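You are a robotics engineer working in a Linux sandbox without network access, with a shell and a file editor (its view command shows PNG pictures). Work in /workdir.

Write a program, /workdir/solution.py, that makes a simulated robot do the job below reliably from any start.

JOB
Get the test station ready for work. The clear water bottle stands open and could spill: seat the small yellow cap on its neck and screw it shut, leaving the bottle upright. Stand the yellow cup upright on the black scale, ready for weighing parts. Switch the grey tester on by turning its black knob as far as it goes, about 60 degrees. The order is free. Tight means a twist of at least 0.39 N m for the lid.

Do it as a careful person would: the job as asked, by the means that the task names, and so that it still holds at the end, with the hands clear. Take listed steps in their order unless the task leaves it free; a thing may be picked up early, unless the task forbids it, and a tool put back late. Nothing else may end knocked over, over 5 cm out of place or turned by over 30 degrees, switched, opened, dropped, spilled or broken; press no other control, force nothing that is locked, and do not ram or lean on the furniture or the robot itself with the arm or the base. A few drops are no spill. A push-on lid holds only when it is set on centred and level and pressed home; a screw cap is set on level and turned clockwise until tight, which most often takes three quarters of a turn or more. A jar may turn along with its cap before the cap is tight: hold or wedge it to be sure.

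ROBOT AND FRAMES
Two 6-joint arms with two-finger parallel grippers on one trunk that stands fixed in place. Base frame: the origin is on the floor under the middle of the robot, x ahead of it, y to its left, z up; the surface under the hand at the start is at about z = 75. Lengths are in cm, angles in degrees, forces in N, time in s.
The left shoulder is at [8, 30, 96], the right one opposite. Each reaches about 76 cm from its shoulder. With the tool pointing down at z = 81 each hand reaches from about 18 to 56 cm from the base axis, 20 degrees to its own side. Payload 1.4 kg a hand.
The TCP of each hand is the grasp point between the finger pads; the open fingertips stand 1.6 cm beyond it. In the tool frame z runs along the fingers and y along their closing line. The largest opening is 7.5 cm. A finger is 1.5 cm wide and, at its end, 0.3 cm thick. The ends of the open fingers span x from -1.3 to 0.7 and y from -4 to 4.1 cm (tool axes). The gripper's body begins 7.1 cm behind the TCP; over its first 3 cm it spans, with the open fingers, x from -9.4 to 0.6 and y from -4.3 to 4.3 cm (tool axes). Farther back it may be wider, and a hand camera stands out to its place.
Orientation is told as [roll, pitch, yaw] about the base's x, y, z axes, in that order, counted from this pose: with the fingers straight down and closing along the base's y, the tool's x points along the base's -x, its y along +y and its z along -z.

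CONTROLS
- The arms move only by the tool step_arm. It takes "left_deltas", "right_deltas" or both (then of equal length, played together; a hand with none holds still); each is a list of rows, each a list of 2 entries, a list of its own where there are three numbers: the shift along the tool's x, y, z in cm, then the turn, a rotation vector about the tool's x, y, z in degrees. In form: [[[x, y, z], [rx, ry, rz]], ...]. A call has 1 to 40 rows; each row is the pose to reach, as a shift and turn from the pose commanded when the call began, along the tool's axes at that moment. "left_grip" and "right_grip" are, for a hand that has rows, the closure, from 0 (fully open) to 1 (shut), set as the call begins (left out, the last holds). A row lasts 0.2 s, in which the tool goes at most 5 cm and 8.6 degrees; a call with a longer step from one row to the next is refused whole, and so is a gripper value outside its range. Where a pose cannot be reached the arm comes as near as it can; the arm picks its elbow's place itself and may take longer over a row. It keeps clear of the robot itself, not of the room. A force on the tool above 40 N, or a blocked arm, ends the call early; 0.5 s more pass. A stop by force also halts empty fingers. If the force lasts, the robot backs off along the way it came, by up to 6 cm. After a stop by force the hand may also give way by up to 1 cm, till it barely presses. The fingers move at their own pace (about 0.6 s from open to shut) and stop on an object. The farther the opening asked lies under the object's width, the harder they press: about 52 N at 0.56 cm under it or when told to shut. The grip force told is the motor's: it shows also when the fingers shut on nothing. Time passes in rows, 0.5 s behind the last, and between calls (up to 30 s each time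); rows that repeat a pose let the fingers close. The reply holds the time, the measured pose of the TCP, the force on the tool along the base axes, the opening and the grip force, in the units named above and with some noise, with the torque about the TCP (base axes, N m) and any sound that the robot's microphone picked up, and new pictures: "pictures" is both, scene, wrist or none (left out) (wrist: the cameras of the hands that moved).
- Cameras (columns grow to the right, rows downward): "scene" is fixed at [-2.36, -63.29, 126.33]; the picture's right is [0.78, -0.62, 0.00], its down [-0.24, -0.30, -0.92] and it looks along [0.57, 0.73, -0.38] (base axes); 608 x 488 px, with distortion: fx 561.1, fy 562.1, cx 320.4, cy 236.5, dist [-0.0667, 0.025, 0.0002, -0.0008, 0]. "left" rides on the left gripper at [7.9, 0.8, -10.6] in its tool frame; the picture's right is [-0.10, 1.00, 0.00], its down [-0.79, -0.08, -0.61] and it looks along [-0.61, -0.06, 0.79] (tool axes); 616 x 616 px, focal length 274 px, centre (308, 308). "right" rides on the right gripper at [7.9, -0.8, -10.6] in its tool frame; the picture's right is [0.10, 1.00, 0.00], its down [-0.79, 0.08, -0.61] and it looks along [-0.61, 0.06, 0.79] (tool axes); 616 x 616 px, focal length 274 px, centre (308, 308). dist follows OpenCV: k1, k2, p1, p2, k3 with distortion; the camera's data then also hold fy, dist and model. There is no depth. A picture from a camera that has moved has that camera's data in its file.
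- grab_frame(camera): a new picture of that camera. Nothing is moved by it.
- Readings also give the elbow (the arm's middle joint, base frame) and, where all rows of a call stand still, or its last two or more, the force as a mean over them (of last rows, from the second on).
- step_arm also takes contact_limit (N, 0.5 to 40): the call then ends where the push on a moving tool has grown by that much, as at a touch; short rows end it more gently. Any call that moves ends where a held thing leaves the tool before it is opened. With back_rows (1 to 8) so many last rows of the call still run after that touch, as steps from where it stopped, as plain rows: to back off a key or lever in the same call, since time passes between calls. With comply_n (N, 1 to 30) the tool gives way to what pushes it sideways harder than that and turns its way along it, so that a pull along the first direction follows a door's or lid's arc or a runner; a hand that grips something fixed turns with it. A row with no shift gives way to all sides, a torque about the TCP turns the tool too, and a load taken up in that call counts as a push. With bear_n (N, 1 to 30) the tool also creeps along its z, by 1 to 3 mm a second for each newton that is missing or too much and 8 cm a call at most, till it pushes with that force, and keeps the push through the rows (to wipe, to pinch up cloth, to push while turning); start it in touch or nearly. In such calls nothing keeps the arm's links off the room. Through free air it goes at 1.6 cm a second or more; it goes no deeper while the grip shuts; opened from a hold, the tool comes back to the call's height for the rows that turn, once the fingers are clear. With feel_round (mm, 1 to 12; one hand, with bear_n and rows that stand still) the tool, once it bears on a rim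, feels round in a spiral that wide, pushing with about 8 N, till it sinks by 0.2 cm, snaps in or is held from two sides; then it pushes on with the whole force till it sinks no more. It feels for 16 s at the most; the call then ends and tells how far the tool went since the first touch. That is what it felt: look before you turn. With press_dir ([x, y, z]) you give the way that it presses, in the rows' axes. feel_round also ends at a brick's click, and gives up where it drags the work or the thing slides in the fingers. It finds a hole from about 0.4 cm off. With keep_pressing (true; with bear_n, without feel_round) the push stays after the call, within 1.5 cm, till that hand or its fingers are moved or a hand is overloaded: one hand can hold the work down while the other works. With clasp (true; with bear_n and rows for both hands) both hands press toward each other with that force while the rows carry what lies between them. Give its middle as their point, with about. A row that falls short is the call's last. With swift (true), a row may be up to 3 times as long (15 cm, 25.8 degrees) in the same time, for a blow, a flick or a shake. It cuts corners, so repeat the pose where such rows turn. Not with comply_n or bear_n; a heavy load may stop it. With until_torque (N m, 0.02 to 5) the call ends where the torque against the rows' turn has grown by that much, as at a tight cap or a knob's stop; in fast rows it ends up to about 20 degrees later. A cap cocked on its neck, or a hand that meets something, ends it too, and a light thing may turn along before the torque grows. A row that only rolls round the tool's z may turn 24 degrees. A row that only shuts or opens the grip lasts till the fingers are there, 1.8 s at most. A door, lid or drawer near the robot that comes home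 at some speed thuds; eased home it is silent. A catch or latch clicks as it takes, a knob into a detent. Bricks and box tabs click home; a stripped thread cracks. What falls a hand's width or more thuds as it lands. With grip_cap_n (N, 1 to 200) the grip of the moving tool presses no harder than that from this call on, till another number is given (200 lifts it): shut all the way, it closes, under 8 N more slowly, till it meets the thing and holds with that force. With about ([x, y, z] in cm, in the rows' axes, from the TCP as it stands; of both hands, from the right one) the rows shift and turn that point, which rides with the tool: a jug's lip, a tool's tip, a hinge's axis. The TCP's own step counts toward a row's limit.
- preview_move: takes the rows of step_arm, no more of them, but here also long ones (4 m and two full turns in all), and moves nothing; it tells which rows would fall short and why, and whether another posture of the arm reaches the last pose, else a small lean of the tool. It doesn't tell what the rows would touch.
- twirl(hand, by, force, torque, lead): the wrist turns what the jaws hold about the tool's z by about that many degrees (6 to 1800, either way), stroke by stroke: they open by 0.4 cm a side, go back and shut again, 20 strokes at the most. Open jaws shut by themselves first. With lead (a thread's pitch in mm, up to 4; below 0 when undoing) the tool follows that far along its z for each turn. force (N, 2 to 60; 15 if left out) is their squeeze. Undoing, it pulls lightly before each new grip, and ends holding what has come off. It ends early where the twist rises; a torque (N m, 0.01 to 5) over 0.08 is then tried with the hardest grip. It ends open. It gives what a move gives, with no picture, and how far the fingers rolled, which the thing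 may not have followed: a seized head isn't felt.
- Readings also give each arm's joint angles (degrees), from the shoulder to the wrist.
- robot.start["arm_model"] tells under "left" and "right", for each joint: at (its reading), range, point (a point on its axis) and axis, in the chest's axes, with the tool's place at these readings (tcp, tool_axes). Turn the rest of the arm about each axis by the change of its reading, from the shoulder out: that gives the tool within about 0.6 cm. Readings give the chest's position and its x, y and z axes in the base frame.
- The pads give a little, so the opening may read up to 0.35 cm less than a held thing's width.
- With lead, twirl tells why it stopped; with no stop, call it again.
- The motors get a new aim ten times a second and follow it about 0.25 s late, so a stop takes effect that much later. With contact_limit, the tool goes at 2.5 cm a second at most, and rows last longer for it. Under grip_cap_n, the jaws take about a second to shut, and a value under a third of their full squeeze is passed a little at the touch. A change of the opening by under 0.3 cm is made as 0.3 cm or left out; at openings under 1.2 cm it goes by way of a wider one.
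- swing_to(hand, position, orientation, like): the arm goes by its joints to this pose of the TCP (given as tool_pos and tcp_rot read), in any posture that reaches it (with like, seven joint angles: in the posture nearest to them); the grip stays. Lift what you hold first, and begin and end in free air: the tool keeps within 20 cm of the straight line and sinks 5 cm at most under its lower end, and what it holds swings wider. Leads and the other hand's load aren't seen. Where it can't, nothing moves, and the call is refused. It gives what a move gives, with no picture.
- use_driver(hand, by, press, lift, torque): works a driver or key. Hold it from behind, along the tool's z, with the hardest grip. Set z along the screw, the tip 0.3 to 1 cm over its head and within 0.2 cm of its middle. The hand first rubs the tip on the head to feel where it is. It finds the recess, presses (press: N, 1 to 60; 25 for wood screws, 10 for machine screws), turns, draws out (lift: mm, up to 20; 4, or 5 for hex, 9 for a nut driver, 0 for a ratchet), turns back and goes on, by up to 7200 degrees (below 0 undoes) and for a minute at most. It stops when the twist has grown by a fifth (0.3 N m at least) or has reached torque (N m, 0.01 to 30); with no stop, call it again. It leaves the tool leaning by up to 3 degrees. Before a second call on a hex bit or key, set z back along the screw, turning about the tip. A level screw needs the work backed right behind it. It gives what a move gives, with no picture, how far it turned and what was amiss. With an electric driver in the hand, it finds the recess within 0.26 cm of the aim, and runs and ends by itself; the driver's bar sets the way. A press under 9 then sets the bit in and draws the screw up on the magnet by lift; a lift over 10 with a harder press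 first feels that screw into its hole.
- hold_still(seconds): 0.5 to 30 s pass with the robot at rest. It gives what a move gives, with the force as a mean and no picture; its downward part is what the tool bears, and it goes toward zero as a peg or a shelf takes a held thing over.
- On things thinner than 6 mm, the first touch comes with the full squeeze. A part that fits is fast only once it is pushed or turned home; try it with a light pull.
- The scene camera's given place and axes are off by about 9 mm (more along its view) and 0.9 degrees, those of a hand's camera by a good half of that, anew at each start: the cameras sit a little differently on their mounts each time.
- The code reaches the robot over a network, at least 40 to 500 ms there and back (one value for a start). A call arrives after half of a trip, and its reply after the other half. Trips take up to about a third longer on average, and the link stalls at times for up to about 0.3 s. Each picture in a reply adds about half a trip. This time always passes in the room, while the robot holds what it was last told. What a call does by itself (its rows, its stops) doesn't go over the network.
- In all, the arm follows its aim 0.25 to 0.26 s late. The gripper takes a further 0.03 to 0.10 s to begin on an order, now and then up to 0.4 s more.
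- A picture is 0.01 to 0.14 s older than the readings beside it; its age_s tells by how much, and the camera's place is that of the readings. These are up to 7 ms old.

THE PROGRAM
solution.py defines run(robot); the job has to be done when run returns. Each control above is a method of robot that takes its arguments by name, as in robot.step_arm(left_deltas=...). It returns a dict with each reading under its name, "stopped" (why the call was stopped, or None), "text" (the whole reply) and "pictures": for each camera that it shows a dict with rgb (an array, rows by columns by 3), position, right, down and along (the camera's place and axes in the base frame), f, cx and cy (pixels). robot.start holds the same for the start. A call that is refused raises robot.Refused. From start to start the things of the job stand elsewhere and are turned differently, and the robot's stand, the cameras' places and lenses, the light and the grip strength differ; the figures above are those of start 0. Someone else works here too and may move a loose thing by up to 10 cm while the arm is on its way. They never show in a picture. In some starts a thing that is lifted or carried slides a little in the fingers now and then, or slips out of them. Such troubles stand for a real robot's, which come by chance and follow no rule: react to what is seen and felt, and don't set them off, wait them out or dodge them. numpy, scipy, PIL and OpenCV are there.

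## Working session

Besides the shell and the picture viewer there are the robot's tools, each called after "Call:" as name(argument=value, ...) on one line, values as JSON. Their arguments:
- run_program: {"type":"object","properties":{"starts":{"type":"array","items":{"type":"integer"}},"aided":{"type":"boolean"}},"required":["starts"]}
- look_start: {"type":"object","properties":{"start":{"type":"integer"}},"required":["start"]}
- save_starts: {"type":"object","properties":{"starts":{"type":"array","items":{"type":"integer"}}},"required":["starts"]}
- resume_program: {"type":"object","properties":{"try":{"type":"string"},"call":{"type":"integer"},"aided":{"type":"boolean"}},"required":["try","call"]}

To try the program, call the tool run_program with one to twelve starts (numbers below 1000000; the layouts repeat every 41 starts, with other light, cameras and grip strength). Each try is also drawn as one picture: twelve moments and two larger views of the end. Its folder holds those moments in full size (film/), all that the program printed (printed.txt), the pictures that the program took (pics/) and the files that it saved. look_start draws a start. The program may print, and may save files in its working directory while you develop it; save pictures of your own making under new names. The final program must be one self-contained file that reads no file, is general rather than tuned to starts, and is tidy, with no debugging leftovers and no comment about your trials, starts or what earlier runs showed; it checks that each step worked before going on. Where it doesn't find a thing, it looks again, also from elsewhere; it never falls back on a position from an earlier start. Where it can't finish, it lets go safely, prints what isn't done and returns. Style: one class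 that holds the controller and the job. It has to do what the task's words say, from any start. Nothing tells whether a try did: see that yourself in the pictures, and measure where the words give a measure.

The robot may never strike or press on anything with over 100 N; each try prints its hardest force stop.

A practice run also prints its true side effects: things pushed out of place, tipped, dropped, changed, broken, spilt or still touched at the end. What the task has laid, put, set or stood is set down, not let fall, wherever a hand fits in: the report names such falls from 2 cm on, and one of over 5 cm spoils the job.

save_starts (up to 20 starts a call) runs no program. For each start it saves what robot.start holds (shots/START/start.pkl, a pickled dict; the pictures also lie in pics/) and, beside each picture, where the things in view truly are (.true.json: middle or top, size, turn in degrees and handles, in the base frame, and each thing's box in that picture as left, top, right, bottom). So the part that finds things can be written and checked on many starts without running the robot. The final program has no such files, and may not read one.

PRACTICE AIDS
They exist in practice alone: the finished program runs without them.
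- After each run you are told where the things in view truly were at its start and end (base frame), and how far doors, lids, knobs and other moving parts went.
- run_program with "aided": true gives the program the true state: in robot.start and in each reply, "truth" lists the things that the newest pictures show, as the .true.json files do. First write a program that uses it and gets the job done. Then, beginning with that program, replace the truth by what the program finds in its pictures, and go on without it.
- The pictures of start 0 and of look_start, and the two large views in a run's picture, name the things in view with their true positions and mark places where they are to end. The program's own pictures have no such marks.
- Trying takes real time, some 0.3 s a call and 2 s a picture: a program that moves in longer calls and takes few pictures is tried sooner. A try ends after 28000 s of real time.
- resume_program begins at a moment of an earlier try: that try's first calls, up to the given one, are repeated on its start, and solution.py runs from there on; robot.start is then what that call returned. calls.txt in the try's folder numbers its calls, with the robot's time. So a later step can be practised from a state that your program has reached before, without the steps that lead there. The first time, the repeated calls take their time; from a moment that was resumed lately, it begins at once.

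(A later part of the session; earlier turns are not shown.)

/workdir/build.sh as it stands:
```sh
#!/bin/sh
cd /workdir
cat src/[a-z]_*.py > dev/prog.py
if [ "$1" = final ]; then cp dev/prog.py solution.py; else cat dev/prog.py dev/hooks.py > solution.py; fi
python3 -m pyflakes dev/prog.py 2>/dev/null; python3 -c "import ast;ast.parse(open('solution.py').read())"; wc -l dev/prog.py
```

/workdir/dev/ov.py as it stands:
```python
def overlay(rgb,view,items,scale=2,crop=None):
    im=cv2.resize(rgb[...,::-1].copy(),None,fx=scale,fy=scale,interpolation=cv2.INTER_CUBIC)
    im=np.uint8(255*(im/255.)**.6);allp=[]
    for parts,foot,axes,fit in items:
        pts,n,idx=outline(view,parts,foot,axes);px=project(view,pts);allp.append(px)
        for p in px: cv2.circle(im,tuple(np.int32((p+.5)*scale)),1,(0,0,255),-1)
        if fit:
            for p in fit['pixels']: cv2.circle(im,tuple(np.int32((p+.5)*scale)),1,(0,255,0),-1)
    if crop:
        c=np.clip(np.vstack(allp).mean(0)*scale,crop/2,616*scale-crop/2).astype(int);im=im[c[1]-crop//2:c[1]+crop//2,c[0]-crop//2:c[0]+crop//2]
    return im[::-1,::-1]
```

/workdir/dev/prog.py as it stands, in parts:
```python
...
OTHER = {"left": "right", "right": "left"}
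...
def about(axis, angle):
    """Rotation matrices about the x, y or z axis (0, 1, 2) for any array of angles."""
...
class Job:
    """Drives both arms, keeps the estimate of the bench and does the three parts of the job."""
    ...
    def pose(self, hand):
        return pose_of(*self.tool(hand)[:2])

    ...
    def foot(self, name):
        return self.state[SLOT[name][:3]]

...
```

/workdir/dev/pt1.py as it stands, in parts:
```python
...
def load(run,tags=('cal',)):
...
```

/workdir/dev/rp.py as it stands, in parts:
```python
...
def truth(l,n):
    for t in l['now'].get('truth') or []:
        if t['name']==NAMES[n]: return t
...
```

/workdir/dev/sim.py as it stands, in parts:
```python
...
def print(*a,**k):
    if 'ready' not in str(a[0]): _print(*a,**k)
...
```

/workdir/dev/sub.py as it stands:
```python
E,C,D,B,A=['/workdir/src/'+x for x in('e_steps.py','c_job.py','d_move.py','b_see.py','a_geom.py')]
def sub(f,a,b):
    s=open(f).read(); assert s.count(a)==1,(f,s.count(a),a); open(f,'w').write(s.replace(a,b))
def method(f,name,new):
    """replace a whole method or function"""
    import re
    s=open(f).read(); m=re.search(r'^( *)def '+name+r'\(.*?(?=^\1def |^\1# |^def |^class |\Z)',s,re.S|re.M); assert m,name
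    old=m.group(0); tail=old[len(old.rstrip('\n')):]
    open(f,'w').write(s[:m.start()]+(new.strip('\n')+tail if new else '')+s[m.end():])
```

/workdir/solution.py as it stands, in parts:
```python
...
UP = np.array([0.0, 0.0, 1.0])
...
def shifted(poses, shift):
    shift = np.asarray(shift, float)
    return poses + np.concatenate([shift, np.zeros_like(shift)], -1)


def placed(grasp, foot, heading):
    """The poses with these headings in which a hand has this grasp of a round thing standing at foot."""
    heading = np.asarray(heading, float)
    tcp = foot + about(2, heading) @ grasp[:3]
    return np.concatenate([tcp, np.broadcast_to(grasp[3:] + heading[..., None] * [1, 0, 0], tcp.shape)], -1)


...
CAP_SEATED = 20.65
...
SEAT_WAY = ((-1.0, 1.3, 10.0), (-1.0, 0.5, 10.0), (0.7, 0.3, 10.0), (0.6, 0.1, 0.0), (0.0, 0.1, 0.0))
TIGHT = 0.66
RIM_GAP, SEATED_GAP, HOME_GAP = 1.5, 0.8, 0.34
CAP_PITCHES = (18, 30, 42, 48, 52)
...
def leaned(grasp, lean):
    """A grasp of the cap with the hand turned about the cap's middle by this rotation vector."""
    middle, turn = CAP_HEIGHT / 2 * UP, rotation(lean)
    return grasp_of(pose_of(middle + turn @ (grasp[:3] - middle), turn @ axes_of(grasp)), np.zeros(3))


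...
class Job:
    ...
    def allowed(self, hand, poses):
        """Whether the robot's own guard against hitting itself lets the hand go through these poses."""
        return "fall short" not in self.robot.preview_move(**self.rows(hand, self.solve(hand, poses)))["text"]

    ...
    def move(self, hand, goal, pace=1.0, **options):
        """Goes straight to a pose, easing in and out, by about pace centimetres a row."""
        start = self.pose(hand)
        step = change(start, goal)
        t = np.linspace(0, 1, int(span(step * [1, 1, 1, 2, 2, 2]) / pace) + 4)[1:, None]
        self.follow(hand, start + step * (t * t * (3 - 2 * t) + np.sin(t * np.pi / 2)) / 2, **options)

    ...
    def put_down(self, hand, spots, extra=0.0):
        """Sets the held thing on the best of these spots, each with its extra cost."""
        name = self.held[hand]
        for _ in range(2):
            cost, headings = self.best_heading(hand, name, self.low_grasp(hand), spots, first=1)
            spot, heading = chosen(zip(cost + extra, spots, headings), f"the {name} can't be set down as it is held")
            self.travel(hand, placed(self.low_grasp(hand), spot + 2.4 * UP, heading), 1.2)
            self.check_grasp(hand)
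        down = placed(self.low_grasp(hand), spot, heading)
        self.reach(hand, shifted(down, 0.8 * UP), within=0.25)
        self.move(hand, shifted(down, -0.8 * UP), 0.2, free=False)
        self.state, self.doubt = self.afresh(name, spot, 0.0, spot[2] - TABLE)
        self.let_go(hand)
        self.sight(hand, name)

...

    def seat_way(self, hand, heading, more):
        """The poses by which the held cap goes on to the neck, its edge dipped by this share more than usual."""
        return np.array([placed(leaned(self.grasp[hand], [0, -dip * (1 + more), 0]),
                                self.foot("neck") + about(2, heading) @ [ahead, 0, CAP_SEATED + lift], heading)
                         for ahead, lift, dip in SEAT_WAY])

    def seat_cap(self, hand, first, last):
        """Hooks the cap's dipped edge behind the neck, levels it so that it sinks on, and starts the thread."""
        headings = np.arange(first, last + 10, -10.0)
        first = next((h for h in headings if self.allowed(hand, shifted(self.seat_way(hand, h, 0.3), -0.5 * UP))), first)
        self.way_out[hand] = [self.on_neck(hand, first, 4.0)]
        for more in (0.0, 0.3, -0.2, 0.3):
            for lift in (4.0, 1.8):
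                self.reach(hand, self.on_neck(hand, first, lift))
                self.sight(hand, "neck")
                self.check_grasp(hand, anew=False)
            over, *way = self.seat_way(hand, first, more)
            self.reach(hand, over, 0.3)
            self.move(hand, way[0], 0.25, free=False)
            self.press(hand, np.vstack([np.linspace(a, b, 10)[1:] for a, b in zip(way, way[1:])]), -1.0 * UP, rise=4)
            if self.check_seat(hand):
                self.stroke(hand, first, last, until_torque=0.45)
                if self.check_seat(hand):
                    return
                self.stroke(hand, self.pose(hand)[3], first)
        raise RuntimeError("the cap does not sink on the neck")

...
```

Call:
run_program(starts=[53027,53037,53052], aided=true)

```text
start 53027: the program ran to its end; ended at 549 s after 269 calls; force stops 0; side effects: none; picture: runs/047_start53027/film.png
truly, at the start (base frame, cm): plastic cup middle [42.4, 0.1, 80.0], turned -147.0 degrees; bench scale pan top [62.8, -23.2, 76.8], turned -135.0 degrees; tester power knob middle [74.2, -6.6, 79.0], turned to 0.0 degrees (shut 0.0, open 60.0); water bottle middle [52.0, 12.0, 85.6], turned 142.0 degrees; rubber stamp middle [43.8, -39.6, 78.9], turned -125.0 degrees; batch card middle [33.9, -32.5, 75.1], turned -131.0 degrees; marker pen middle [49.5, -32.5, 75.9], turned -50.0 degrees; test switch lever middle [42.5, -21.2, 75.3], turned to -0.0 degrees (shut 0.0, open 16.0); test switch middle [43.5, -20.2, 75.3], turned -135.0 degrees; bench scale tare button middle [51.5, -19.7, 76.9], slid to -0.0 (shut 0.0, open 0.2); sponge middle [38.2, -49.5, 76.6]; ink pad middle [25.3, -42.6, 75.8], turned -135.0 degrees; bench scale middle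 [61.5, -21.9, 75.9], turned -135.0 degrees; switch wire middle [54.2, -10.7, 75.1]; switch wire middle [52.9, -9.4, 75.1]; lid middle [62.9, 20.5, 75.6], turned -135.0 degrees
truly, at the end (base frame, cm): plastic cup middle [63.6, -23.2, 81.8], turned -166.0 degrees; bench scale pan top [62.8, -23.2, 76.8], turned -135.0 degrees; tester power knob middle [74.2, -6.6, 79.0], turned to 0.0 degrees (shut 0.0, open 60.0); water bottle middle [52.0, 12.1, 85.6], turned 137.0 degrees; ink pad middle [25.3, -42.6, 75.8], turned -135.0 degrees; batch card middle [33.9, -32.5, 75.1], turned -131.0 degrees; rubber stamp middle [43.8, -39.6, 78.9], turned -125.0 degrees; sponge middle [38.2, -49.5, 76.6]; pliers middle [24.0, -54.0, 75.8], turned -40.0 degrees; marker pen middle [49.5, -32.5, 75.9], turned -50.0 degrees; lid middle [52.0, 12.1, 96.0], turned -16.0 degrees; test switch lever middle [42.5, -21.2, 75.3], turned to -0.0 degrees (shut 0.0, open 16.0); test switch middle [43.5, -20.2, 75.3], turned -135.0 degrees; bench scale tare button middle [51.5, -19.7, 76.9], slid to -0.0 (shut 0.0, open 0.2); parts bin middle [49.1, -66.1, 81.2], turned -135.0 degrees; parts bin middle [61.9, -53.4, 81.2], turned -135.0 degrees
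truly, parts that move: tester power knob turns from 0 (shut) to 60 (open) degrees: 0 at the start, 0 to 0 on the way, 0 at the end; test switch lever turns from 0 (shut) to 16 (open) degrees: -0 at the start, -0 to -0 on the way, -0 at the end; bench scale tare button slides from 0 (shut) to 2 (open) mm: -0 at the start, -0 to -0 on the way, -0 at the end
The test station is ready.

start 53037: the program ran to its end; ended at 586 s after 272 calls; force stops 0; side effects: none; picture: runs/047_start53037/film.png
truly, at the start (base frame, cm): plastic cup middle [22.4, -29.4, 80.0], turned -69.0 degrees; bench scale pan top [28.0, -65.8, 76.8], turned -180.0 degrees; tester power knob middle [47.8, -62.1, 79.0], turned to 0.0 degrees (shut 0.0, open 60.0); water bottle middle [41.4, -29.0, 85.6], turned 26.0 degrees; lid middle [59.0, -35.0, 75.6], turned -180.0 degrees; front wire end of the test switch middle [44.8, -48.1, 75.1], turned 5.0 degrees; plug block middle [63.8, -51.7, 75.7], turned 179.0 degrees; switch wire middle [30.8, -49.1, 75.1]; switch wire middle [77.3, -33.6, 75.1]; switch wire middle [30.8, -50.9, 75.1]; plug block middle [64.3, -55.3, 75.4], turned -176.0 degrees; black wire middle [71.1, -52.4, 75.3]; red wire middle [71.4, -54.1, 75.3]; plug block middle [63.8, -59.4, 75.4], turned 179.0 degrees; micro switch middle [83.5, -30.0, 75.3], turned -180.0 degrees; micro switch middle [83.2, -36.1, 75.4], turned 179.0 degrees
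truly, at the end (base frame, cm): plastic cup middle [28.2, -66.2, 81.8], turned -168.0 degrees; bench scale pan top [28.0, -65.8, 76.8], turned -180.0 degrees; tester power knob middle [47.8, -62.1, 79.0], turned to 0.0 degrees (shut 0.0, open 60.0); water bottle middle [41.5, -29.2, 85.6], turned 19.0 degrees; lid middle [41.5, -29.2, 96.0], turned -94.0 degrees; switch wire middle [30.8, -49.1, 75.1]; switch wire middle [30.8, -50.9, 75.1]; bench scale tare button middle [22.5, -55.4, 76.9], slid to -0.0 (shut 0.0, open 0.2); test switch middle [16.5, -50.0, 75.3], turned -180.0 degrees; bench scale middle [28.0, -64.0, 75.9], turned -180.0 degrees; marker pen middle [12.0, -63.0, 75.9], turned -95.0 degrees; batch card middle [1.0, -52.0, 75.1], turned -176.0 degrees
truly, parts that move: tester power knob turns from 0 (shut) to 60 (open) degrees: 0 at the start, 0 to 0 on the way, 0 at the end; bench scale tare button slides from 0 (shut) to 2 (open) mm: -0 at the start, -0 to -0 on the way, -0 at the end; top bench pedestal drawer slides from 0 (shut) to 455 (open) mm: 0 at the start, 0 to 0 on the way, 0 at the end; tenth switch lever turns from 0 (shut) to 16 (open) degrees: -0 at the start, -0 to -0 on the way, -0 at the end; first switch lever turns from 0 (shut) to 16 (open) degrees: -0 at the start, -0 to -0 on the way, -0 at the end
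The test station is ready.

start 53052: the program ran to its end; ended at 810 s after 351 calls; force stops 1, the hardest at 40 N; side effects: none; picture: runs/047_start53052/film.png
truly, at the start (base frame, cm): plastic cup middle [37.9, -2.3, 80.0], turned -169.0 degrees; bench scale pan top [62.8, -23.2, 76.8], turned -135.0 degrees; tester power knob middle [74.2, -6.6, 79.0], turned to 0.0 degrees (shut 0.0, open 60.0); water bottle middle [42.8, 7.8, 85.6], turned 40.0 degrees; batch card middle [33.9, -32.5, 75.1], turned -131.0 degrees; rubber stamp middle [43.8, -39.6, 78.9], turned -125.0 degrees; test switch lever middle [42.5, -21.2, 75.3], turned to -0.0 degrees (shut 0.0, open 16.0); marker pen middle [49.5, -32.5, 75.9], turned -50.0 degrees; test switch middle [43.5, -20.2, 75.3], turned -135.0 degrees; bench scale tare button middle [51.5, -19.7, 76.9], slid to -0.0 (shut 0.0, open 0.2); sponge middle [38.2, -49.5, 76.6]; ink pad middle [25.3, -42.6, 75.8], turned -135.0 degrees; bench scale middle [61.5, -21.9, 75.9], turned -135.0 degrees; switch wire middle [54.2, -10.7, 75.1]; switch wire middle [52.9, -9.4, 75.1]; lid middle [62.9, 20.5, 75.6], turned -135.0 degrees
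truly, at the end (base frame, cm): plastic cup middle [63.6, -23.0, 81.8], turned 173.0 degrees; bench scale pan top [62.8, -23.2, 76.8], turned -135.0 degrees; tester power knob middle [74.2, -6.6, 79.0], turned to 0.0 degrees (shut 0.0, open 60.0); water bottle middle [43.3, 8.2, 85.6], turned 36.0 degrees; ink pad middle [25.3, -42.6, 75.8], turned -135.0 degrees; batch card middle [33.9, -32.5, 75.1], turned -131.0 degrees; rubber stamp middle [43.8, -39.6, 78.9], turned -125.0 degrees; sponge middle [38.2, -49.5, 76.6]; pliers middle [24.0, -54.0, 75.8], turned -40.0 degrees; lid middle [43.3, 8.2, 96.0], turned -27.0 degrees; marker pen middle [49.5, -32.5, 75.9], turned -50.0 degrees; test switch lever middle [42.5, -21.2, 75.3], turned to -0.0 degrees (shut 0.0, open 16.0); test switch middle [43.5, -20.2, 75.3], turned -135.0 degrees; bench scale tare button middle [51.5, -19.7, 76.9], slid to -0.0 (shut 0.0, open 0.2); parts bin middle [49.1, -66.1, 81.2], turned -135.0 degrees; parts bin middle [61.9, -53.4, 81.2], turned -135.0 degrees
truly, parts that move: tester power knob turns from 0 (shut) to 60 (open) degrees: 0 at the start, 0 to 0 on the way, 0 at the end; test switch lever turns from 0 (shut) to 16 (open) degrees: -0 at the start, -0 to -0 on the way, -0 at the end; bench scale tare button slides from 0 (shut) to 2 (open) mm: -0 at the start, -0 to -0 on the way, -0 at the end; tenth switch lever turns from 0 (shut) to 16 (open) degrees: -0 at the start, -0 to -0 on the way, -0 at the end; first switch lever turns from 0 (shut) to 16 (open) degrees: -0 at the start, -0 to -0 on the way, -0 at the end
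Trouble: the cap does not sink on the neck.
The test station is ready.
```

```bash
cd /workdir; grep "TIPPED\|SHADE\|!!\|^cpu" runs/047*/log.txt | cut -c6-150
```

```text
047_start53027/log.txt:SHADE -0.12
047_start53027/log.txt:SHADE -0.09
047_start53027/log.txt:TIPPED ([42.0, -1.3, 76.6], 90) est [41.91 -1.38 75.12]
047_start53027/log.txt:TIPPED ([42.7, -2.2, 75.6], 180) est [41.91 -1.38 75.12]
047_start53027/log.txt:SHADE 0.21
047_start53027/log.txt:SHADE 0.17
047_start53027/log.txt:TIPPED ([42.1, -1.8, 76.6], 90) est [42.16 -1.6 75.1 ]
047_start53027/log.txt:TIPPED ([42.8, -2.3, 75.6], 0) est [42.16 -1.6 75.1 ]
047_start53027/log.txt:SHADE -0.14
047_start53027/log.txt:cpu 36 calls 269 rss 296
047_start53037/log.txt:SHADE -0.03
047_start53037/log.txt:SHADE -0.05
047_start53037/log.txt:TIPPED ([28.4, -28.7, 76.6], 90) est [28.07 -28.66 75.06]
047_start53037/log.txt:TIPPED ([28.5, -27.8, 75.6], 180) est [28.07 -28.66 75.06]
047_start53037/log.txt:SHADE 0.42
047_start53037/log.txt:SHADE 0.38
047_start53037/log.txt:TIPPED ([27.1, -27.0, 76.6], 90) est [26.72 -26.81 75.05]
047_start53037/log.txt:TIPPED ([27.5, -26.1, 75.6], 0) est [26.72 -26.81 75.05]
047_start53037/log.txt:SHADE -0.07
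047_start53037/log.txt:cpu 29 calls 272 rss 296
047_start53052/log.txt:SHADE -0.08
047_start53052/log.txt:SHADE -0.16
047_start53052/log.txt:TIPPED ([35.8, -5.0, 76.6], 90) est [35.28 -4.85 75.06]
047_start53052/log.txt:TIPPED None est [35.28 -4.85 75.06]
047_start53052/log.txt:SHADE 0.24
047_start53052/log.txt:SHADE 0.2
047_start53052/log.txt:TIPPED ([36.2, -4.3, 76.6], 90) est [36.05 -4.42 75.06]
047_start53052/log.txt:TIPPED ([36.4, -4.8, 75.6], 0) est [36.05 -4.42 75.06]
047_start53052/log.txt:SHADE -0.14
047_start53052/log.txt:!! seat_cap the cap does not sink on the neck
047_start53052/log.txt:cpu 41 calls 351 rss 296
```

```bash
cd /workdir; n=$(grep -n "== seat_cap" runs/047_start53052/log.txt | head -1 | cut -d: -f1); sed -n "$((n-32)),$((n+135))p" runs/047_start53052/log.txt | grep -v "  route\| true bottle" | sed 's/ |.*//; s/miss \(\[[^]]*\]\) \[[^]]*\]/\1/; s/  */ /g' | cut -c1-170
```

```text
180 447s go l [35.4 -4.2 76.8 -33.8 42. 0.1] [-0.17 0.08 -0.02] F [-1 1 4] Tz -0.03 -0.04 gap 4.66 
181 448s go l [35.5 -4.1 76.8 -33.8 41.9 -0.1] [-0.07 0.16 -0.1 ] F [-3 1 4] Tz 0.09 -0.08 gap 4.66 
182 450s go l [35.5 -4.1 76.8 -33.9 42.1 0.1] [-0.07 0.15 -0.08] F [-1 1 5] Tz -0.01 -0.04 gap 4.64 
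183 451s go l [35.5 -4.2 76.8 -34. 42.1 0.1] [-0.08 0.13 -0.08] F [-3 2 3] Tz -0.01 -0.02 gap 4.64 
184 453s grip l 0.0 -> 3.08 25.3
185 456s go l [35.7 -4.5 81.1 -35. 42.9 -1. ] [0.01 -0.04 -0.07] F [0 0 -5] Tz 0.03 -0.02 gap 3.08 
186 look l cup[0.09 -0.39]
 true cap [36.3, -4.9, 79.7] -178.0 0 
186 grasp cap est [0.14 -0. 1.37] true [0.4 0.04 1.55] [42.1 0. ]
 plan the bottle is not within reach 3.4 
 left 42.1 75.7 24.0 -41.0
187 462s go l [35.8 -4.4 103. -35.1 42.9 -0.9] [0.18 0.06 -0.07] F [-2 4 -2] Tz 0.01 -0.05 gap 3.08 
188 466s go l [41.4 8.4 104.1 22.3 44.2 -0.6] [-0.08 -0.08 -0.11] F [-2 2 -2] Tz -0.08 -0.07 gap 3.08 
189 468s go l [42.3 7.5 101.2 24. 42.1 0.1] [0.02 -0.04 -0.13] F [-2 0 -1] Tz 0.0 -0.02 gap 3.08 
190 look l neck[0.07 0.04]
 true cap [42.6, 7.4, 100.1] -119.0 1 
== take right bottle [0. 0. 11. 0. 85. 0.] 75.73087164438428
191 470s grip r 7.5 -> 7.5 0.1
192 477s go r [39.9 -3.8 88.9 75.6 84.8 0.3] [0.01 -0.05 -0.05] F [-2 -1 3] Tz 0.0 -0.01 gap 7.5 
193 look r bottle[0.08 0.05]
 true cap [42.7, 7.5, 100.1] -119.0 1 
194 look l neck[0.08 0.06]
 true cap [42.7, 7.5, 100.1] -119.0 1 
195 482s go r [40.9 -0.4 86.6 75.6 85. 0.1] [0.08 -0.01 -0. ] F [-2 -2 3] Tz 0.08 -0.05 gap 7.5 
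196 look r
 true cap [42.7, 7.5, 100.1] -119.0 1 
197 look l neck[0.08 0.06]
 true cap [42.7, 7.5, 100.1] -119.0 1 
198 489s go r [42.9 7.8 85.9 75.7 85.3 -0.2] [-0.02 -0.07 -0.05] F [-3 -2 2] Tz 0.05 -0.01 gap 7.5 
199 491s grip r 0.0 -> 5.96 40.2
== seat_cap left 23.975451533765238 -41.02454846623476
200 allowed 0.0s True 
201 493s go l [42.2 7.5 101.3 24. 42. -0. ] [0.07 0. -0.03] F [2 -2 0] Tz -0.07 -0.03 gap 3.08 
202 look l neck[0.18 -0.15]
 true cap [42.3, 7.8, 100.1] -119.0 1 
202 grasp cap est [0.37 0.02 1.52] true [0.68 0.19 1.01] [42.1 0. ]
203 496s go l [42.3 7.5 99.4 24.3 42.2 0.2] [-0.02 0.1 -0.03] F [-3 4 -1] Tz -0.01 -0.05 gap 3.08 
204 look l neck[0.17 -0.15]
 true cap [42.4, 7.7, 98.2] -119.0 0 
204 grasp cap est [0.36 0.03 1.52] true [0.7 0.14 1.04] [42.1 0. ]
205 502s go l [41.1 6.9 98.7 23.6 51.8 -0.3] [-0.09 -0.04 -0.09] F [4 -3 2] Tz 0.01 -0.04 gap 3.08 
206 504s go l [41.2 6.9 98. 23.7 52. -0.7] [0.05 -0.08 0.03] F [0 0 3] Tz 0.03 -0.01 gap 3.08 
207 510s go l [42.6 7.5 98.2 23.5 43.1 -0.7] [0.39 -0.02 0.85] F [4 -3 4] Tz -0.07 -0.12 gap 3.08 
208 neck_gap 0.1s 1.0 
209 514s go l [42.3 7.4 101.5 24.3 42.2 0.4] [0.03 -0.04 -0.14] F [-4 5 -2] Tz -0.05 0.0 gap 3.08 
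210 515s go l [42.5 7.5 101.8 24.8 42.8 0.5] [0.14 0.06 0.18] F [2 -3 1] Tz 0.01 -0.05 gap 3.08 
211 517s go l [42.3 7.3 101.6 24.3 42.1 0.2] [-0. -0.08 -0.01] F [2 -2 1] Tz 0.05 -0.04 gap 3.08 
212 look l neck[0.08 -0.14]
 true cap [42.4, 7.5, 100.4] -119.0 1 
212 grasp cap est [0.38 0.03 1.52] true [0.62 0.08 1.02] [42.1 0. ]
213 520s go l [42.3 7.5 99.3 24.4 41.9 0.4] [-0.06 0.07 -0.12] F [3 -5 1] Tz 0.04 0.03 gap 3.08 
214 521s go l [42.3 7.4 99.3 23.9 42.1 0.2] [-0. -0.02 -0. ] F [4 -4 1] Tz 0.04 0.0 gap 3.08 
215 look l neck[0.07 -0.13]
 true cap [42.4, 7.5, 98.2] -120.0 1 
215 grasp cap est [0.37 0.04 1.51] true [0.63 0.11 0.92] [42.1 0. ]
216 528s go l [41. 6.9 98.8 23.8 54.8 -0.6] [-0.1 -0.04 0.13] F [2 -3 1] Tz -0.02 -0.03 gap 3.08 
217 530s go l [41.1 7. 98.5 23.9 54.5 0. ] [-0.07 0.12 -0.2 ] F [1 -2 0] Tz 0.06 -0.01 gap 3.08 
218 531s go l [41.1 6.9 98.7 23.8 55.1 -0.2] [-0.01 0.01 0.02] F [0 1 0] Tz -0.01 -0.01 gap 3.08 
219 533s go l [41.1 6.9 98. 24. 55.1 0.3] [-0.06 0.02 0.08] F [-1 1 2] Tz 0.0 -0.02 gap 3.08 
220 539s go l [42.5 7.5 98.1 23.7 42.8 -0.2] [0.31 0.05 0.73] F [4 -4 4] Tz -0.02 -0.09 gap 3.08 
221 neck_gap 0.1s 0.92 
222 543s go l [42.2 7.4 101.6 24.4 42.1 0.6] [-0.08 -0.01 -0.02] F [-6 8 -4] Tz 0.0 -0.07 gap 3.08 
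223 look l neck[-0.03 -0.24]
 true cap [42.4, 7.7, 100.5] -119.0 1 
223 grasp cap est [0.38 0.04 1.52] true [0.56 0.1 1.01] [42.1 0. ]
224 546s go l [42.3 7.5 99.3 24.5 41.9 0.5] [-0.06 0.05 -0.1 ] F [3 -4 1] Tz 0.0 -0.06 gap 3.08 
225 look l neck[-0.04 -0.23]
 true cap [42.4, 7.6, 98.1] -119.0 1 
225 grasp cap est [0.36 0.04 1.5 ] true [0.64 0.15 1.01] [42.1 0. ]
226 552s go l [41.2 7. 98.7 23.8 50.1 -0.4] [0.02 0.03 -0.04] F [2 -2 1] Tz -0.08 -0.05 gap 3.08 
227 554s go l [41.3 7. 97.9 24. 50.5 -0.1] [0.04 0.03 -0.03] F [0 1 0] Tz -0.06 -0.05 gap 3.08 
228 560s go l [42.5 7.4 98. 23.5 43.1 -0.4] [0.35 -0.11 0.7 ] F [4 -3 4] Tz -0.07 -0.09 gap 3.08 
229 neck_gap 0.1s 1.0 
230 564s go l [42.3 7.5 101.5 24.2 42.2 0.3] [0.03 0.07 -0.13] F [-2 4 -2] Tz 0.01 -0.07 gap 3.08 
231 566s go l [42.3 7.4 101.6 24.3 42.5 0.6] [-0.05 -0.07 0.03] F [-2 4 -2] Tz -0.05 0.0 gap 3.08 
232 look l neck[-0.04 -0.23]
 true cap [42.4, 7.7, 100.5] -119.0 1 
232 grasp cap est [0.38 0.04 1.51] true [0.56 0.16 0.97] [42.1 0. ]
233 569s go l [42.3 7.5 99.4 24. 42.1 0. ] [-0.03 0.02 0.01] F [2 -3 1] Tz 0.0 -0.04 gap 3.08 
234 look l neck[-0.05 -0.22]
 true cap [42.4, 7.6, 98.3] -120.0 0 
234 grasp cap est [0.37 0.03 1.51] true [0.59 0.18 0.94] [42.1 0. ]
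235 576s go l [41.2 6.9 98.5 23.9 54.7 -0. ] [0.06 -0.01 -0.18] F [3 -4 1] Tz -0.03 -0.05 gap 3.08 
236 577s go l [40.9 7.2 98.5 24.6 55.1 0.9] [-0.21 0.23 -0.13] F [-2 5 -3] Tz -0.06 -0.07 gap 3.08 
237 579s go l [41.1 7. 98.8 24.3 55.9 0.2] [0. 0.05 0.16] F [-1 2 -2] Tz -0.01 0.02 gap 3.08 
238 581s go l [41.1 7. 97.8 24.3 55.3 0.6] [-0.01 0.08 -0.06] F [-1 -1 2] Tz 0.03 -0.05 gap 3.08 
239 587s go l [42.5 7.5 98. 23.8 42.9 -0.4] [0.3 0.02 0.68] F [3 -2 3] Tz -0.05 -0.07 gap 3.08 
240 neck_gap 0.1s 0.96 
!! seat_cap the cap does not sink on the neck
241 590s go l [42.1 7.4 101.3 23.9 42. 0. ] [-0.06 -0.1 -0.08] F [-4 7 -4] Tz -0.02 -0.05 gap 3.08 
== let_go right
242 592s grip r 7.5 -> 7.44 0.0
243 595s go r [40.6 -0.2 86.2 75.7 84.6 0.8] [-0.19 0.09 -0.24] F [2 3 -3] Tz -0.07 -0.01 gap 7.44 
244 look l bottle[0.12 -0.2 ] tester[0.07 -0.13]
 true cap [42.2, 7.8, 100.2] -119.0 0 
244 grasp cap est [0.38 0.04 1.51] true [0.6 0.26 1.28] [42.1 0. ]
== close_bottle
== fetch_cap
 plan the bottle is not within reach 3.4 
 left 42.1 75.6 24.1 -40.9
245 604s go r [30. -38. 103.9 -15.7 24.6 -0.5] [0.01 -0.03 -0.13] F [-3 1 -4] Tz 0.03 -0.01 gap 7.44 
246 605s go l [42.4 7.6 101.2 24.2 42.2 0.4] [-0.02 0.03 -0.21] F [0 -2 2] Tz 0.01 0.05 gap 3.08 
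247 look l neck[0.11 -0.19]
 true cap [42.6, 7.8, 99.8] -120.0 1 
== take right bottle [0. 0. 11. 0. 85. 0.] 75.59541961884025
248 608s grip r 7.5 -> 7.44 0.0
249 615s go r [40.1 -3.9 89. 75.3 85. 0.2] [0.09 -0.08 0.05] F [-1 -2 3] Tz -0.03 0.03 gap 7.44 
250 look r
 true cap [42.6, 7.8, 99.8] -120.0 1 
251 look l neck[0.11 -0.19]
 true cap [42.6, 7.8, 99.8] -120.0 1 
252 620s go r [40.9 -0.3 86.6 75.4 84.7 0.1] [-0. 0.09 -0.07] F [-1 -1 3] Tz 0.07 0.03 gap 7.44 
253 look r
 true cap [42.6, 7.9, 99.7] -120.0 1 
254 look l neck[0.11 -0.19]
 true cap [42.6, 7.9, 99.7] -120.0 1 
255 627s go r [43. 7.7 85.9 75.5 85. -0.1] [-0. -0.11 -0.03] F [-2 -2 2] Tz 0.04 0.06 gap 7.44 
256 628s grip r 0.0 -> 5.96 39.3
== seat_cap left 24.05102021301104 -40.94897978698896
257 allowed 0.0s True 
258 630s go l [42.3 7.4 101.7 23.8 41.7 -0.1] [-0.04 -0.09 0.09] F [4 -5 1] Tz 0.04 0.02 gap 3.08 
259 look l neck[0.29 -0.32]
 true cap [42.5, 7.8, 100.4] -120.0 1 
259 grasp cap est [0.38 0.04 1.51] true [0.54 0.34 1.22] [42.1 0. ]
260 634s go l [42.7 7.4 99.5 23.9 42.1 -0.2] [0.09 0.06 0.09] F [0 -1 1] Tz 0.01 0.01 gap 3.08 
261 look l neck[0.26 -0.3 ]
 true cap [42.9, 7.7, 98.2] -120.0 1 
261 grasp cap est [0.37 0.04 1.5 ] true [0.63 0.29 1.11] [42.1 0. ]
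262 640s go l [41.5 6.9 98.8 23.9 51.9 -0.4] [-0.01 0.04 0.07] F [2 -2 0] Tz -0.05 0.04 gap 3.08 
263 642s go l [41.4 6.9 98. 24.4 52.2 0.4] [-0.05 0.01 0.01] F [-1 3 0] Tz -0.02 0.04 gap 3.08 
264 648s go l [42.8 7.4 98.2 23.9 43.6 -0.6] [0.35 -0.02 0.83] F [6 -6 4] Tz 0.01 -0.08 gap 3.08 
265 neck_gap 0.1s 1.0 
266 651s go l [42.6 7.3 101.4 23.9 42.1 -0.3] [-0.02 -0.03 -0.21] F [-4 4 -2] Tz 0.02 -0.03 gap 3.08 
267 653s go l [42.6 7.4 101.7 24.1 42.6 -0. ] [-0.02 0.04 0.06] F [1 -1 1] Tz 0.03 -0.06 gap 3.08 
268 look l neck[0.19 -0.39]
 true cap [42.8, 7.9, 100.4] -120.0 0 
268 grasp cap est [0.38 0.04 1.5 ] true [0.49 0.35 1.15] [42.1 0. ]
269 656s go l [42.6 7.4 99.4 24.2 41.9 0.4] [-0.08 -0.01 -0.06] F [0 0 2] Tz 0.02 -0.03 gap 3.08 
270 look l neck[0.17 -0.38]
 true cap [42.7, 7.8, 98.2] -120.0 1 
270 grasp cap est [0.37 0.04 1.5 ] true [0.58 0.38 1.08] [42.1 0. ]
271 663s go l [41.5 6.8 98.6 23.8 54.7 -0.1] [0.06 -0.1 -0.13] F [2 -2 0] Tz -0.05 -0.06 gap 3.08 
272 665s go l [41.3 7.1 98.6 24.3 54.9 0.8] [-0.18 0.2 -0.09] F [2 -3 1] Tz -0.01 -0.02 gap 3.08 
273 666s go l [41.4 6.9 98.7 24.2 55.5 -0.1] [-0.06 0.01 0.01] F [1 -2 0] Tz -0.05 -0.03 gap 3.08 
274 668s go l [41.4 6.9 97.8 24.2 55.3 0.1] [-0.03 0.07 -0.07] F [-1 2 1] Tz -0.02 -0.08 gap 3.08 
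275 674s go l [42.8 7.6 97.6 24.8 42.5 0.4] [0.3 0.13 0.29] F [4 -2 0] Tz -0.03 -0.07 gap 3.08 
276 neck_gap 0.1s 0.6 
277 681s go l [42.9 8.1 97.4 -40.6 42.6 -0.4] [0.57 -0.28 0.63] F [-2 1 1] Tz 0.05 -0.08 gap 3.08 
278 neck_gap 0.1s 0.4 
== tighten left 42.09906137181476 24.05102021301104 -40.94897978698896
279 683s grip l 4.5 -> 4.48 0.0
```

```bash
cd /workdir; n=$(grep -n "== tighten" runs/047_start53052/log.txt | head -1 | cut -d: -f1); sed -n "$n,\$p" runs/047_start53052/log.txt | grep -v "  route\| true bottle" | sed 's/ |.*//; s/miss \(\[[^]]*\]\) \[[^]]*\]/\1/; s/  */ /g' | cut -c1-190 | grep -B4 -A4 "force\|TEXT" | head -40; grep -n "TEXT\|force" runs/047_start53052/log.txt | cut -c1-250; cat dev/seatstat.py
```

```text
115:  TEXT 69 ['stopped in row 1 (left hand): the force on the tool passed its limit at 40 N (the readings are from after the stop); the commanded pose is now the measured one']
import sys,glob,pickle,os,types
exec(open('/workdir/dev/rp.py').read())
for d in sorted(glob.glob('/workdir/runs/0*_start*')):
    if int(os.path.basename(d)[:3])<int(sys.argv[1]) or not os.path.exists(d+'/log.pkl'): continue
    log=pickle.load(open(d+'/log.pkl','rb'));out=[];done=False;pre=''
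    for l in log[1:]:
        h=l['hand'];c,b=truth(l,'cap'),truth(l,'bottle')
        if l['held'][h]=='cap' and l['held'][OTHER[h]]=='bottle' and c and b and l['pics'] and c['centre'][2]<99:
            J=Job(types.SimpleNamespace(start=log[0]['now']));J.now=l['now'];J.state=l['state'];p=J.pose(h)
            o=(np.array(c['centre'])-b['centre'])@about(2,p[3]);z=c['centre'][2]
            g=l['grasp'][h];e=(p[:3]-about(2,p[3])@g[:3]-J.foot('neck'))@about(2,p[3])
            if z>97.5: pre=f"p{g[4]:.0f} air({o[0]:.1f},{o[1]:.1f},{z:.1f}|{e[0]:.2f},{e[1]:.2f},{e[2]+75.65:.1f})t{c.get('tilt')}";done=False
            elif not done:
                if pre: out.append(pre);pre=''
                out.append(f"[{o[0]:.1f},{o[1]:.1f}]{'IN' if z<96.6 else ''}");done=z<96.6
    if out: print(os.path.basename(d)[:3],d[-3:],*out)
```

```bash
cd /workdir; export OMP_NUM_THREADS=1; sed -n 105,122p runs/047_start53052/log.txt | sed 's/ |.*//; s/miss \(\[[^]]*\]\) \[[^]]*\]/\1/; s/  */ /g' | cut -c1-190; cat > dev/seat2.py <<'EOF'
exec(open('/workdir/dev/rp.py').read())
import os
R=[]
for d in sorted(glob.glob('/workdir/runs/0*_start*')):
    if int(os.path.basename(d)[:3])<int(sys.argv[1]) or not os.path.exists(d+'/log.pkl'): continue
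    log=pickle.load(open(d+'/log.pkl','rb'));pre=None;k=0;B=None
    for i,l in enumerate(log[1:-1],1):
        h=l['hand'];c,b=truth(l,'cap'),truth(l,'bottle')
        if l['held'][h]=='cap' and l['held'][OTHER[h]]=='bottle' and c and b and l['pics'] and c['centre'][2]<99.3:
            l2=log[i+1];J=Job(types.SimpleNamespace(start=log[0]['now']));J.now=l['now'];J.state=l2['state'];p=J.pose(h)
            o=(np.array(c['centre'])-b['centre'])@about(2,p[3]);z=c['centre'][2]
            g=l2['grasp'][h];e=(p[:3]-about(2,p[3])@g[:3]-J.foot('neck'))@about(2,p[3])
            if z>97.6: pre=[o[0]-e[0],o[1]-e[1],z-(e[2]+75.65),g[4],b.get('tilt')]
            elif pre:
                R.append((os.path.basename(d)[:3]+'_'+d[-5:],k,*pre,o[0],o[1],z,z<96.7));pre=None;k+=1
R.sort(key=lambda r:r[2])
for r in R:
    if not r[-1] or abs(r[2])>0.33 or abs(r[3])>.25: print(r[0],r[1],'err %.2f %.2f %.2f p%.0f bt%s end %.1f %.1f %.1f'%r[2:-1],'IN' if r[-1] else 'no')
A=np.array([r[2:5] for r in R]);ok=np.array([r[-1] for r in R]);print(len(R),ok.mean(),A.mean(0),A.std(0),np.percentile(A[:,0],[0,5,25,50,75,95,100]))
EOF
python3 dev/seat2.py 36
```

```text
64 grasp cap est [0.15 0. 1.32] true [0.32 -0. 1.49] [41.9 0. ]
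 plan the cap can't be set down as i 3.2 
 [35.2 -4.6 75. ] -40.9
65 look l scale[0.03 -0.1 ]
 true cap [34.9, -4.5, 77.7] -155.0 1 
65 grasp cap est [0.15 0.01 1.32] true [0.33 0.02 1.57] [41.9 0. ]
66 176s go l [34.5 -4. 77.4 -40.8 41.9 0.2] [-0.09 0.14 -0.1 ] F [-1 0 2] Tz -0.02 -0.01 gap 3.08 
67 178s go l [34.7 -4.2 77. -40.7 42.1 0.1] [0.1 -0.11 1.06] F [-6 6 10] Tz -0.05 -0.02 gap 3.08 
== let_go left
69 regain 0.0s None 
 TEXT 69 ['stopped in row 1 (left hand): the force on the tool passed its limit at 40 N (the readings are from after the stop); the commanded pose is now the measured one']
69 179s grip l 4.7 -> 4.36 0.1
70 182s go l [34.7 -4.8 80.1 -42. 42.8 -0.9] [0.03 -0.21 0.07] F [1 -2 -4] Tz -0.06 0.01 gap 4.36 
71 look l cap[0.05 -0.24] cup[-0.04 -0.28]
71 route 0.7s 2 
72 188s go l [29.5 6.8 99.6 -15. 36.2 15.9] [0.05 0.02 -0.06] F [0 -1 -2] Tz -0.05 -0.01 gap 4.36 
73 193s go l [30. 38.1 104. 15.2 24.9 0.4] [0.04 0.09 -0.02] F [-3 -2 -3] Tz 0.03 0.0 gap 4.36 
== take right cap [-0.81 0. 1.66 0. 52. 0. ] -39.02220446115706
047_53052 3 err -0.68 -0.03 0.21 p42 bt0 end -0.3 0.0 97.0 no
047_53052 2 err -0.67 -0.08 0.12 p42 bt0 end -0.3 -0.2 97.0 no
042_51001 1 err -0.59 -0.06 0.11 p42 bt1 end 0.0 0.0 96.3 IN
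047_53052 1 err -0.58 -0.08 0.19 p42 bt0 end -0.4 -0.1 97.0 no
042_51037 0 err -0.52 0.00 -0.02 p42 bt0 end 0.0 0.0 96.3 IN
043_52062 0 err -0.52 -0.08 -0.03 p42 bt0 end -0.1 0.0 96.3 IN
047_53052 0 err -0.47 -0.09 0.05 p42 bt0 end -0.3 -0.1 97.0 no
047_53052 5 err -0.44 -0.06 0.12 p42 bt1 end 0.0 0.1 96.4 IN
043_52002 4 err -0.43 0.08 -0.07 p52 bt0 end 0.1 0.0 97.1 no
039_t4107 0 err -0.42 0.03 0.06 p42 bt0 end -0.1 0.0 96.3 IN
042_51109 0 err -0.39 -0.05 -0.12 p48 bt0 end 0.0 0.0 96.3 IN
043_52002 5 err -0.39 0.10 -0.08 p52 bt1 end -0.0 0.3 97.1 no
047_53027 0 err -0.39 0.04 -0.04 p42 bt0 end 0.0 0.0 96.3 IN
042_51049 0 err -0.38 -0.05 -0.12 p48 bt0 end 0.0 0.0 96.3 IN
043_52002 0 err -0.37 -0.05 -0.13 p52 bt0 end 0.0 0.2 97.1 no
040_t4127 0 err -0.37 -0.09 -0.14 p52 bt0 end 0.0 -0.1 96.3 IN
041_t4134 0 err -0.37 0.08 -0.07 p42 bt0 end 0.0 0.0 96.3 IN
041_t4139 0 err -0.36 -0.02 0.01 p42 bt0 end 0.1 -0.1 97.0 no
041_t4140 0 err -0.35 -0.06 -0.01 p42 bt0 end 0.0 0.0 96.3 IN
041_t4139 1 err -0.35 0.06 0.02 p42 bt1 end -0.0 -0.1 96.3 IN
047_53052 4 err -0.34 -0.13 0.07 p42 bt1 end -0.1 -0.2 97.0 no
039_t4118 0 err -0.34 -0.04 -0.04 p42 bt0 end 0.1 0.0 96.3 IN
036_rt262 0 err -0.34 0.01 -0.11 p52 bt0 end -0.0 0.1 96.3 IN
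043_52002 6 err -0.33 0.11 -0.01 p52 bt1 end 0.4 0.2 97.1 no
042_51001 0 err -0.30 0.04 -0.02 p42 bt0 end -0.2 -0.2 97.0 no
043_52002 2 err -0.29 0.05 -0.05 p52 bt1 end 0.4 0.1 97.1 no
043_52002 1 err -0.28 0.08 -0.07 p52 bt1 end 0.1 0.2 97.1 no
043_52050 4 err -0.26 -0.00 -0.27 p52 bt0 end 0.5 0.1 97.0 no
043_52002 8 err -0.25 -0.00 -0.13 p52 bt0 end 0.2 0.2 97.1 no
043_52038 0 err -0.24 -0.10 -0.04 p43 bt0 end -0.0 -0.3 97.0 no
043_52050 24 err -0.22 0.00 -0.33 p52 bt0 end 0.5 0.0 96.9 no
043_52050 20 err -0.21 -0.00 -0.31 p52 bt0 end 0.4 0.1 97.0 no
043_52002 7 err -0.21 0.10 -0.01 p52 bt1 end 0.3 0.1 97.1 no
043_52050 25 err -0.21 0.03 -0.33 p52 bt0 end 0.6 0.0 97.0 no
043_52050 19 err -0.21 -0.04 -0.31 p52 bt0 end 0.7 -0.1 97.0 no
043_52002 3 err -0.20 0.00 -0.04 p52 bt1 end 0.1 0.2 97.1 no
043_52050 22 err -0.20 -0.02 -0.27 p52 bt0 end 0.6 -0.0 97.0 no
043_52002 14 err -0.19 0.05 -0.20 p71 bt0 end 0.3 0.1 97.0 no
043_52002 9 err -0.19 0.06 -0.12 p52 bt1 end 0.3 0.3 97.1 no
043_52050 21 err -0.18 0.00 -0.28 p52 bt0 end 0.5 -0.1 97.0 no
043_52002 13 err -0.18 -0.11 -0.26 p61 bt0 end 0.4 0.2 97.1 no
043_52050 12 err -0.17 -0.03 -0.35 p52 bt0 end 0.6 -0.0 97.0 no
043_52050 17 err -0.17 -0.04 -0.27 p52 bt0 end 0.6 0.0 97.0 no
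036_rt254 0 err -0.16 0.26 -0.18 p53 bt0 end 0.0 -0.1 96.3 IN
043_52002 11 err -0.16 0.04 -0.07 p52 bt1 end 0.4 0.1 97.1 no
043_52050 23 err -0.16 0.02 -0.36 p52 bt0 end 0.5 -0.1 97.0 no
043_52050 13 err -0.16 0.02 -0.32 p52 bt0 end 0.5 -0.1 97.0 no
043_52002 15 err -0.15 0.05 -0.30 p73 bt0 end 0.3 0.4 97.0 no
043_52050 16 err -0.15 -0.12 -0.32 p52 bt0 end 0.4 -0.1 97.0 no
043_52002 10 err -0.14 0.04 -0.10 p52 bt1 end 0.5 0.3 97.1 no
036_rt275 0 err -0.14 -0.03 -0.11 p42 bt0 end -1.1 0.0 97.4 no
043_52050 27 err -0.13 -0.04 -0.29 p52 bt0 end 0.6 0.0 97.0 no
043_52050 1 err -0.13 0.01 -0.32 p52 bt0 end 0.6 -0.0 97.0 no
043_52050 18 err -0.12 -0.02 -0.31 p52 bt0 end 0.5 -0.1 97.0 no
043_52002 12 err -0.11 0.05 -0.20 p52 bt0 end 0.8 0.0 97.0 no
043_52050 26 err -0.11 -0.02 -0.27 p52 bt0 end 0.5 0.0 97.0 no
036_rt275 1 err -0.07 0.03 -0.39 p42 bt0 end -1.1 0.0 97.2 no
043_52050 15 err -0.06 -0.03 -0.35 p52 bt0 end 0.7 0.1 97.0 no
043_52050 14 err -0.05 -0.05 -0.34 p52 bt0 end 0.5 -0.1 97.0 no
043_52050 7 err -0.03 -0.01 -0.36 p52 bt0 end 0.9 0.0 97.0 no
043_52050 0 err -0.03 0.01 -0.37 p52 bt0 end 0.7 0.1 97.0 no
043_52050 9 err -0.02 0.07 -0.34 p52 bt0 end 0.7 -0.0 97.0 no
036_rt275 2 err 0.00 0.11 -0.18 p43 bt0 end -0.8 0.1 97.4 no
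036_rt275 4 err 0.01 -0.12 -0.16 p44 bt0 end -0.7 -0.2 97.3 no
043_52050 10 err 0.02 0.06 -0.31 p52 bt0 end 0.8 -0.0 97.0 no
043_52050 3 err 0.02 0.06 -0.31 p52 bt0 end 0.7 -0.1 97.0 no
043_52050 6 err 0.03 -0.01 -0.33 p52 bt0 end 0.7 -0.0 97.0 no
036_rt275 3 err 0.04 0.19 -0.21 p44 bt0 end -0.9 -0.0 97.0 no
043_52050 11 err 0.05 0.00 -0.37 p52 bt0 end 0.7 -0.0 97.0 no
043_52050 2 err 0.05 -0.05 -0.35 p52 bt0 end 0.8 -0.0 97.0 no
036_rt257 0 err 0.07 0.32 -0.11 p53 bt0 end 0.1 0.0 96.3 IN
043_52050 5 err 0.07 -0.03 -0.33 p52 bt0 end 0.8 -0.1 97.0 no
043_52050 8 err 0.09 -0.01 -0.39 p52 bt0 end 0.8 0.2 97.0 no
038_rt257 0 err 0.10 0.31 -0.22 p52 bt0 end 0.3 0.0 96.4 IN
036_rt275 5 err 0.11 0.09 -0.22 p44 bt0 end -0.8 0.1 97.4 no
036_rt275 6 err 0.14 0.04 -0.17 p44 bt0 end -0.8 0.1 97.5 no
036_rt275 10 err 0.18 0.08 -0.26 p44 bt0 end -0.7 0.1 97.0 no
036_rt246 0 err 0.20 0.28 -0.23 p54 bt0 end 0.1 -0.1 96.3 IN
036_rt275 7 err 0.27 0.15 -0.26 p44 bt0 end -0.7 0.1 97.4 no
036_rt275 11 err 0.31 -0.04 -0.25 p44 bt0 end -0.6 0.1 96.8 no
036_rt275 8 err 0.37 0.09 -0.29 p44 bt0 end -0.6 0.2 97.3 no
036_rt275 9 err 0.38 0.09 -0.26 p44 bt0 end -0.6 -0.0 97.4 no
140 0.5428571428571428 [-0.16  0.01 -0.14] [0.19 0.08 0.13] [-0.68 -0.44 -0.27 -0.17 -0.03  0.13  0.38]
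```

```bash
cd /workdir; export OMP_NUM_THREADS=1; python3 - <<'EOF'
exec(open('/workdir/dev/sub.py').read())
sub(E,'''        self.move(hand, shifted(down, -0.8 * UP), 0.2, free=False)
''','''        self.move(hand, shifted(down, (-0.8 if name == "cup" else -0.1) * UP), 0.2, free=False)
''')
sub(C,'''TIGHT = 0.66
''','''
# Seating after seating: by what share the cap dips more than that, and how much farther ahead its way runs.
SEATINGS = ((0.0, 0.12), (0.3, 0.45), (-0.2, 0.25), (0.15, -0.25), (0.3, 0.7))

# The twist (N m) that the cap is turned to, and the most neck that shows under a cap on the rim, seated and home.
TIGHT = 0.66
''')
method(E,'seat_way','''    def seat_way(self, hand, heading, more, farther):
        """The poses by which the held cap goes on to the neck."""
        return np.array([placed(leaned(self.grasp[hand], [0, -dip * (1 + more), 0]),
                                self.foot("neck") + about(2, heading) @ [ahead + farther, 0, CAP_SEATED + lift], heading)
                         for ahead, lift, dip in SEAT_WAY])
''')
sub(E,'''        headings = np.arange(first, last + 10, -10.0)
        first = next((h for h in headings if self.allowed(hand, shifted(self.seat_way(hand, h, 0.3), -0.5 * UP))), first)
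''','''        first = next((heading for heading in np.arange(first, last + 10, -10.0)
                      if self.allowed(hand, shifted(self.seat_way(hand, heading, 0.3, 0.0), -0.5 * UP))), first)
''')
sub(E,'for more in (0.0, 0.3, -0.2, 0.3):','for seating in SEATINGS:')
sub(E,'self.seat_way(hand, first, more)','self.seat_way(hand, first, *seating)')
EOF
./build.sh; cat >> solution.py <<'EOF'
SEATINGS = ((0.0, 0.6),) + SEATINGS
Job.switch_on = lambda J: None
Job.weigh_cup = lambda J: None
Job.confirm_cup = lambda J: None
EOF
```

```text
1579 dev/prog.py
```

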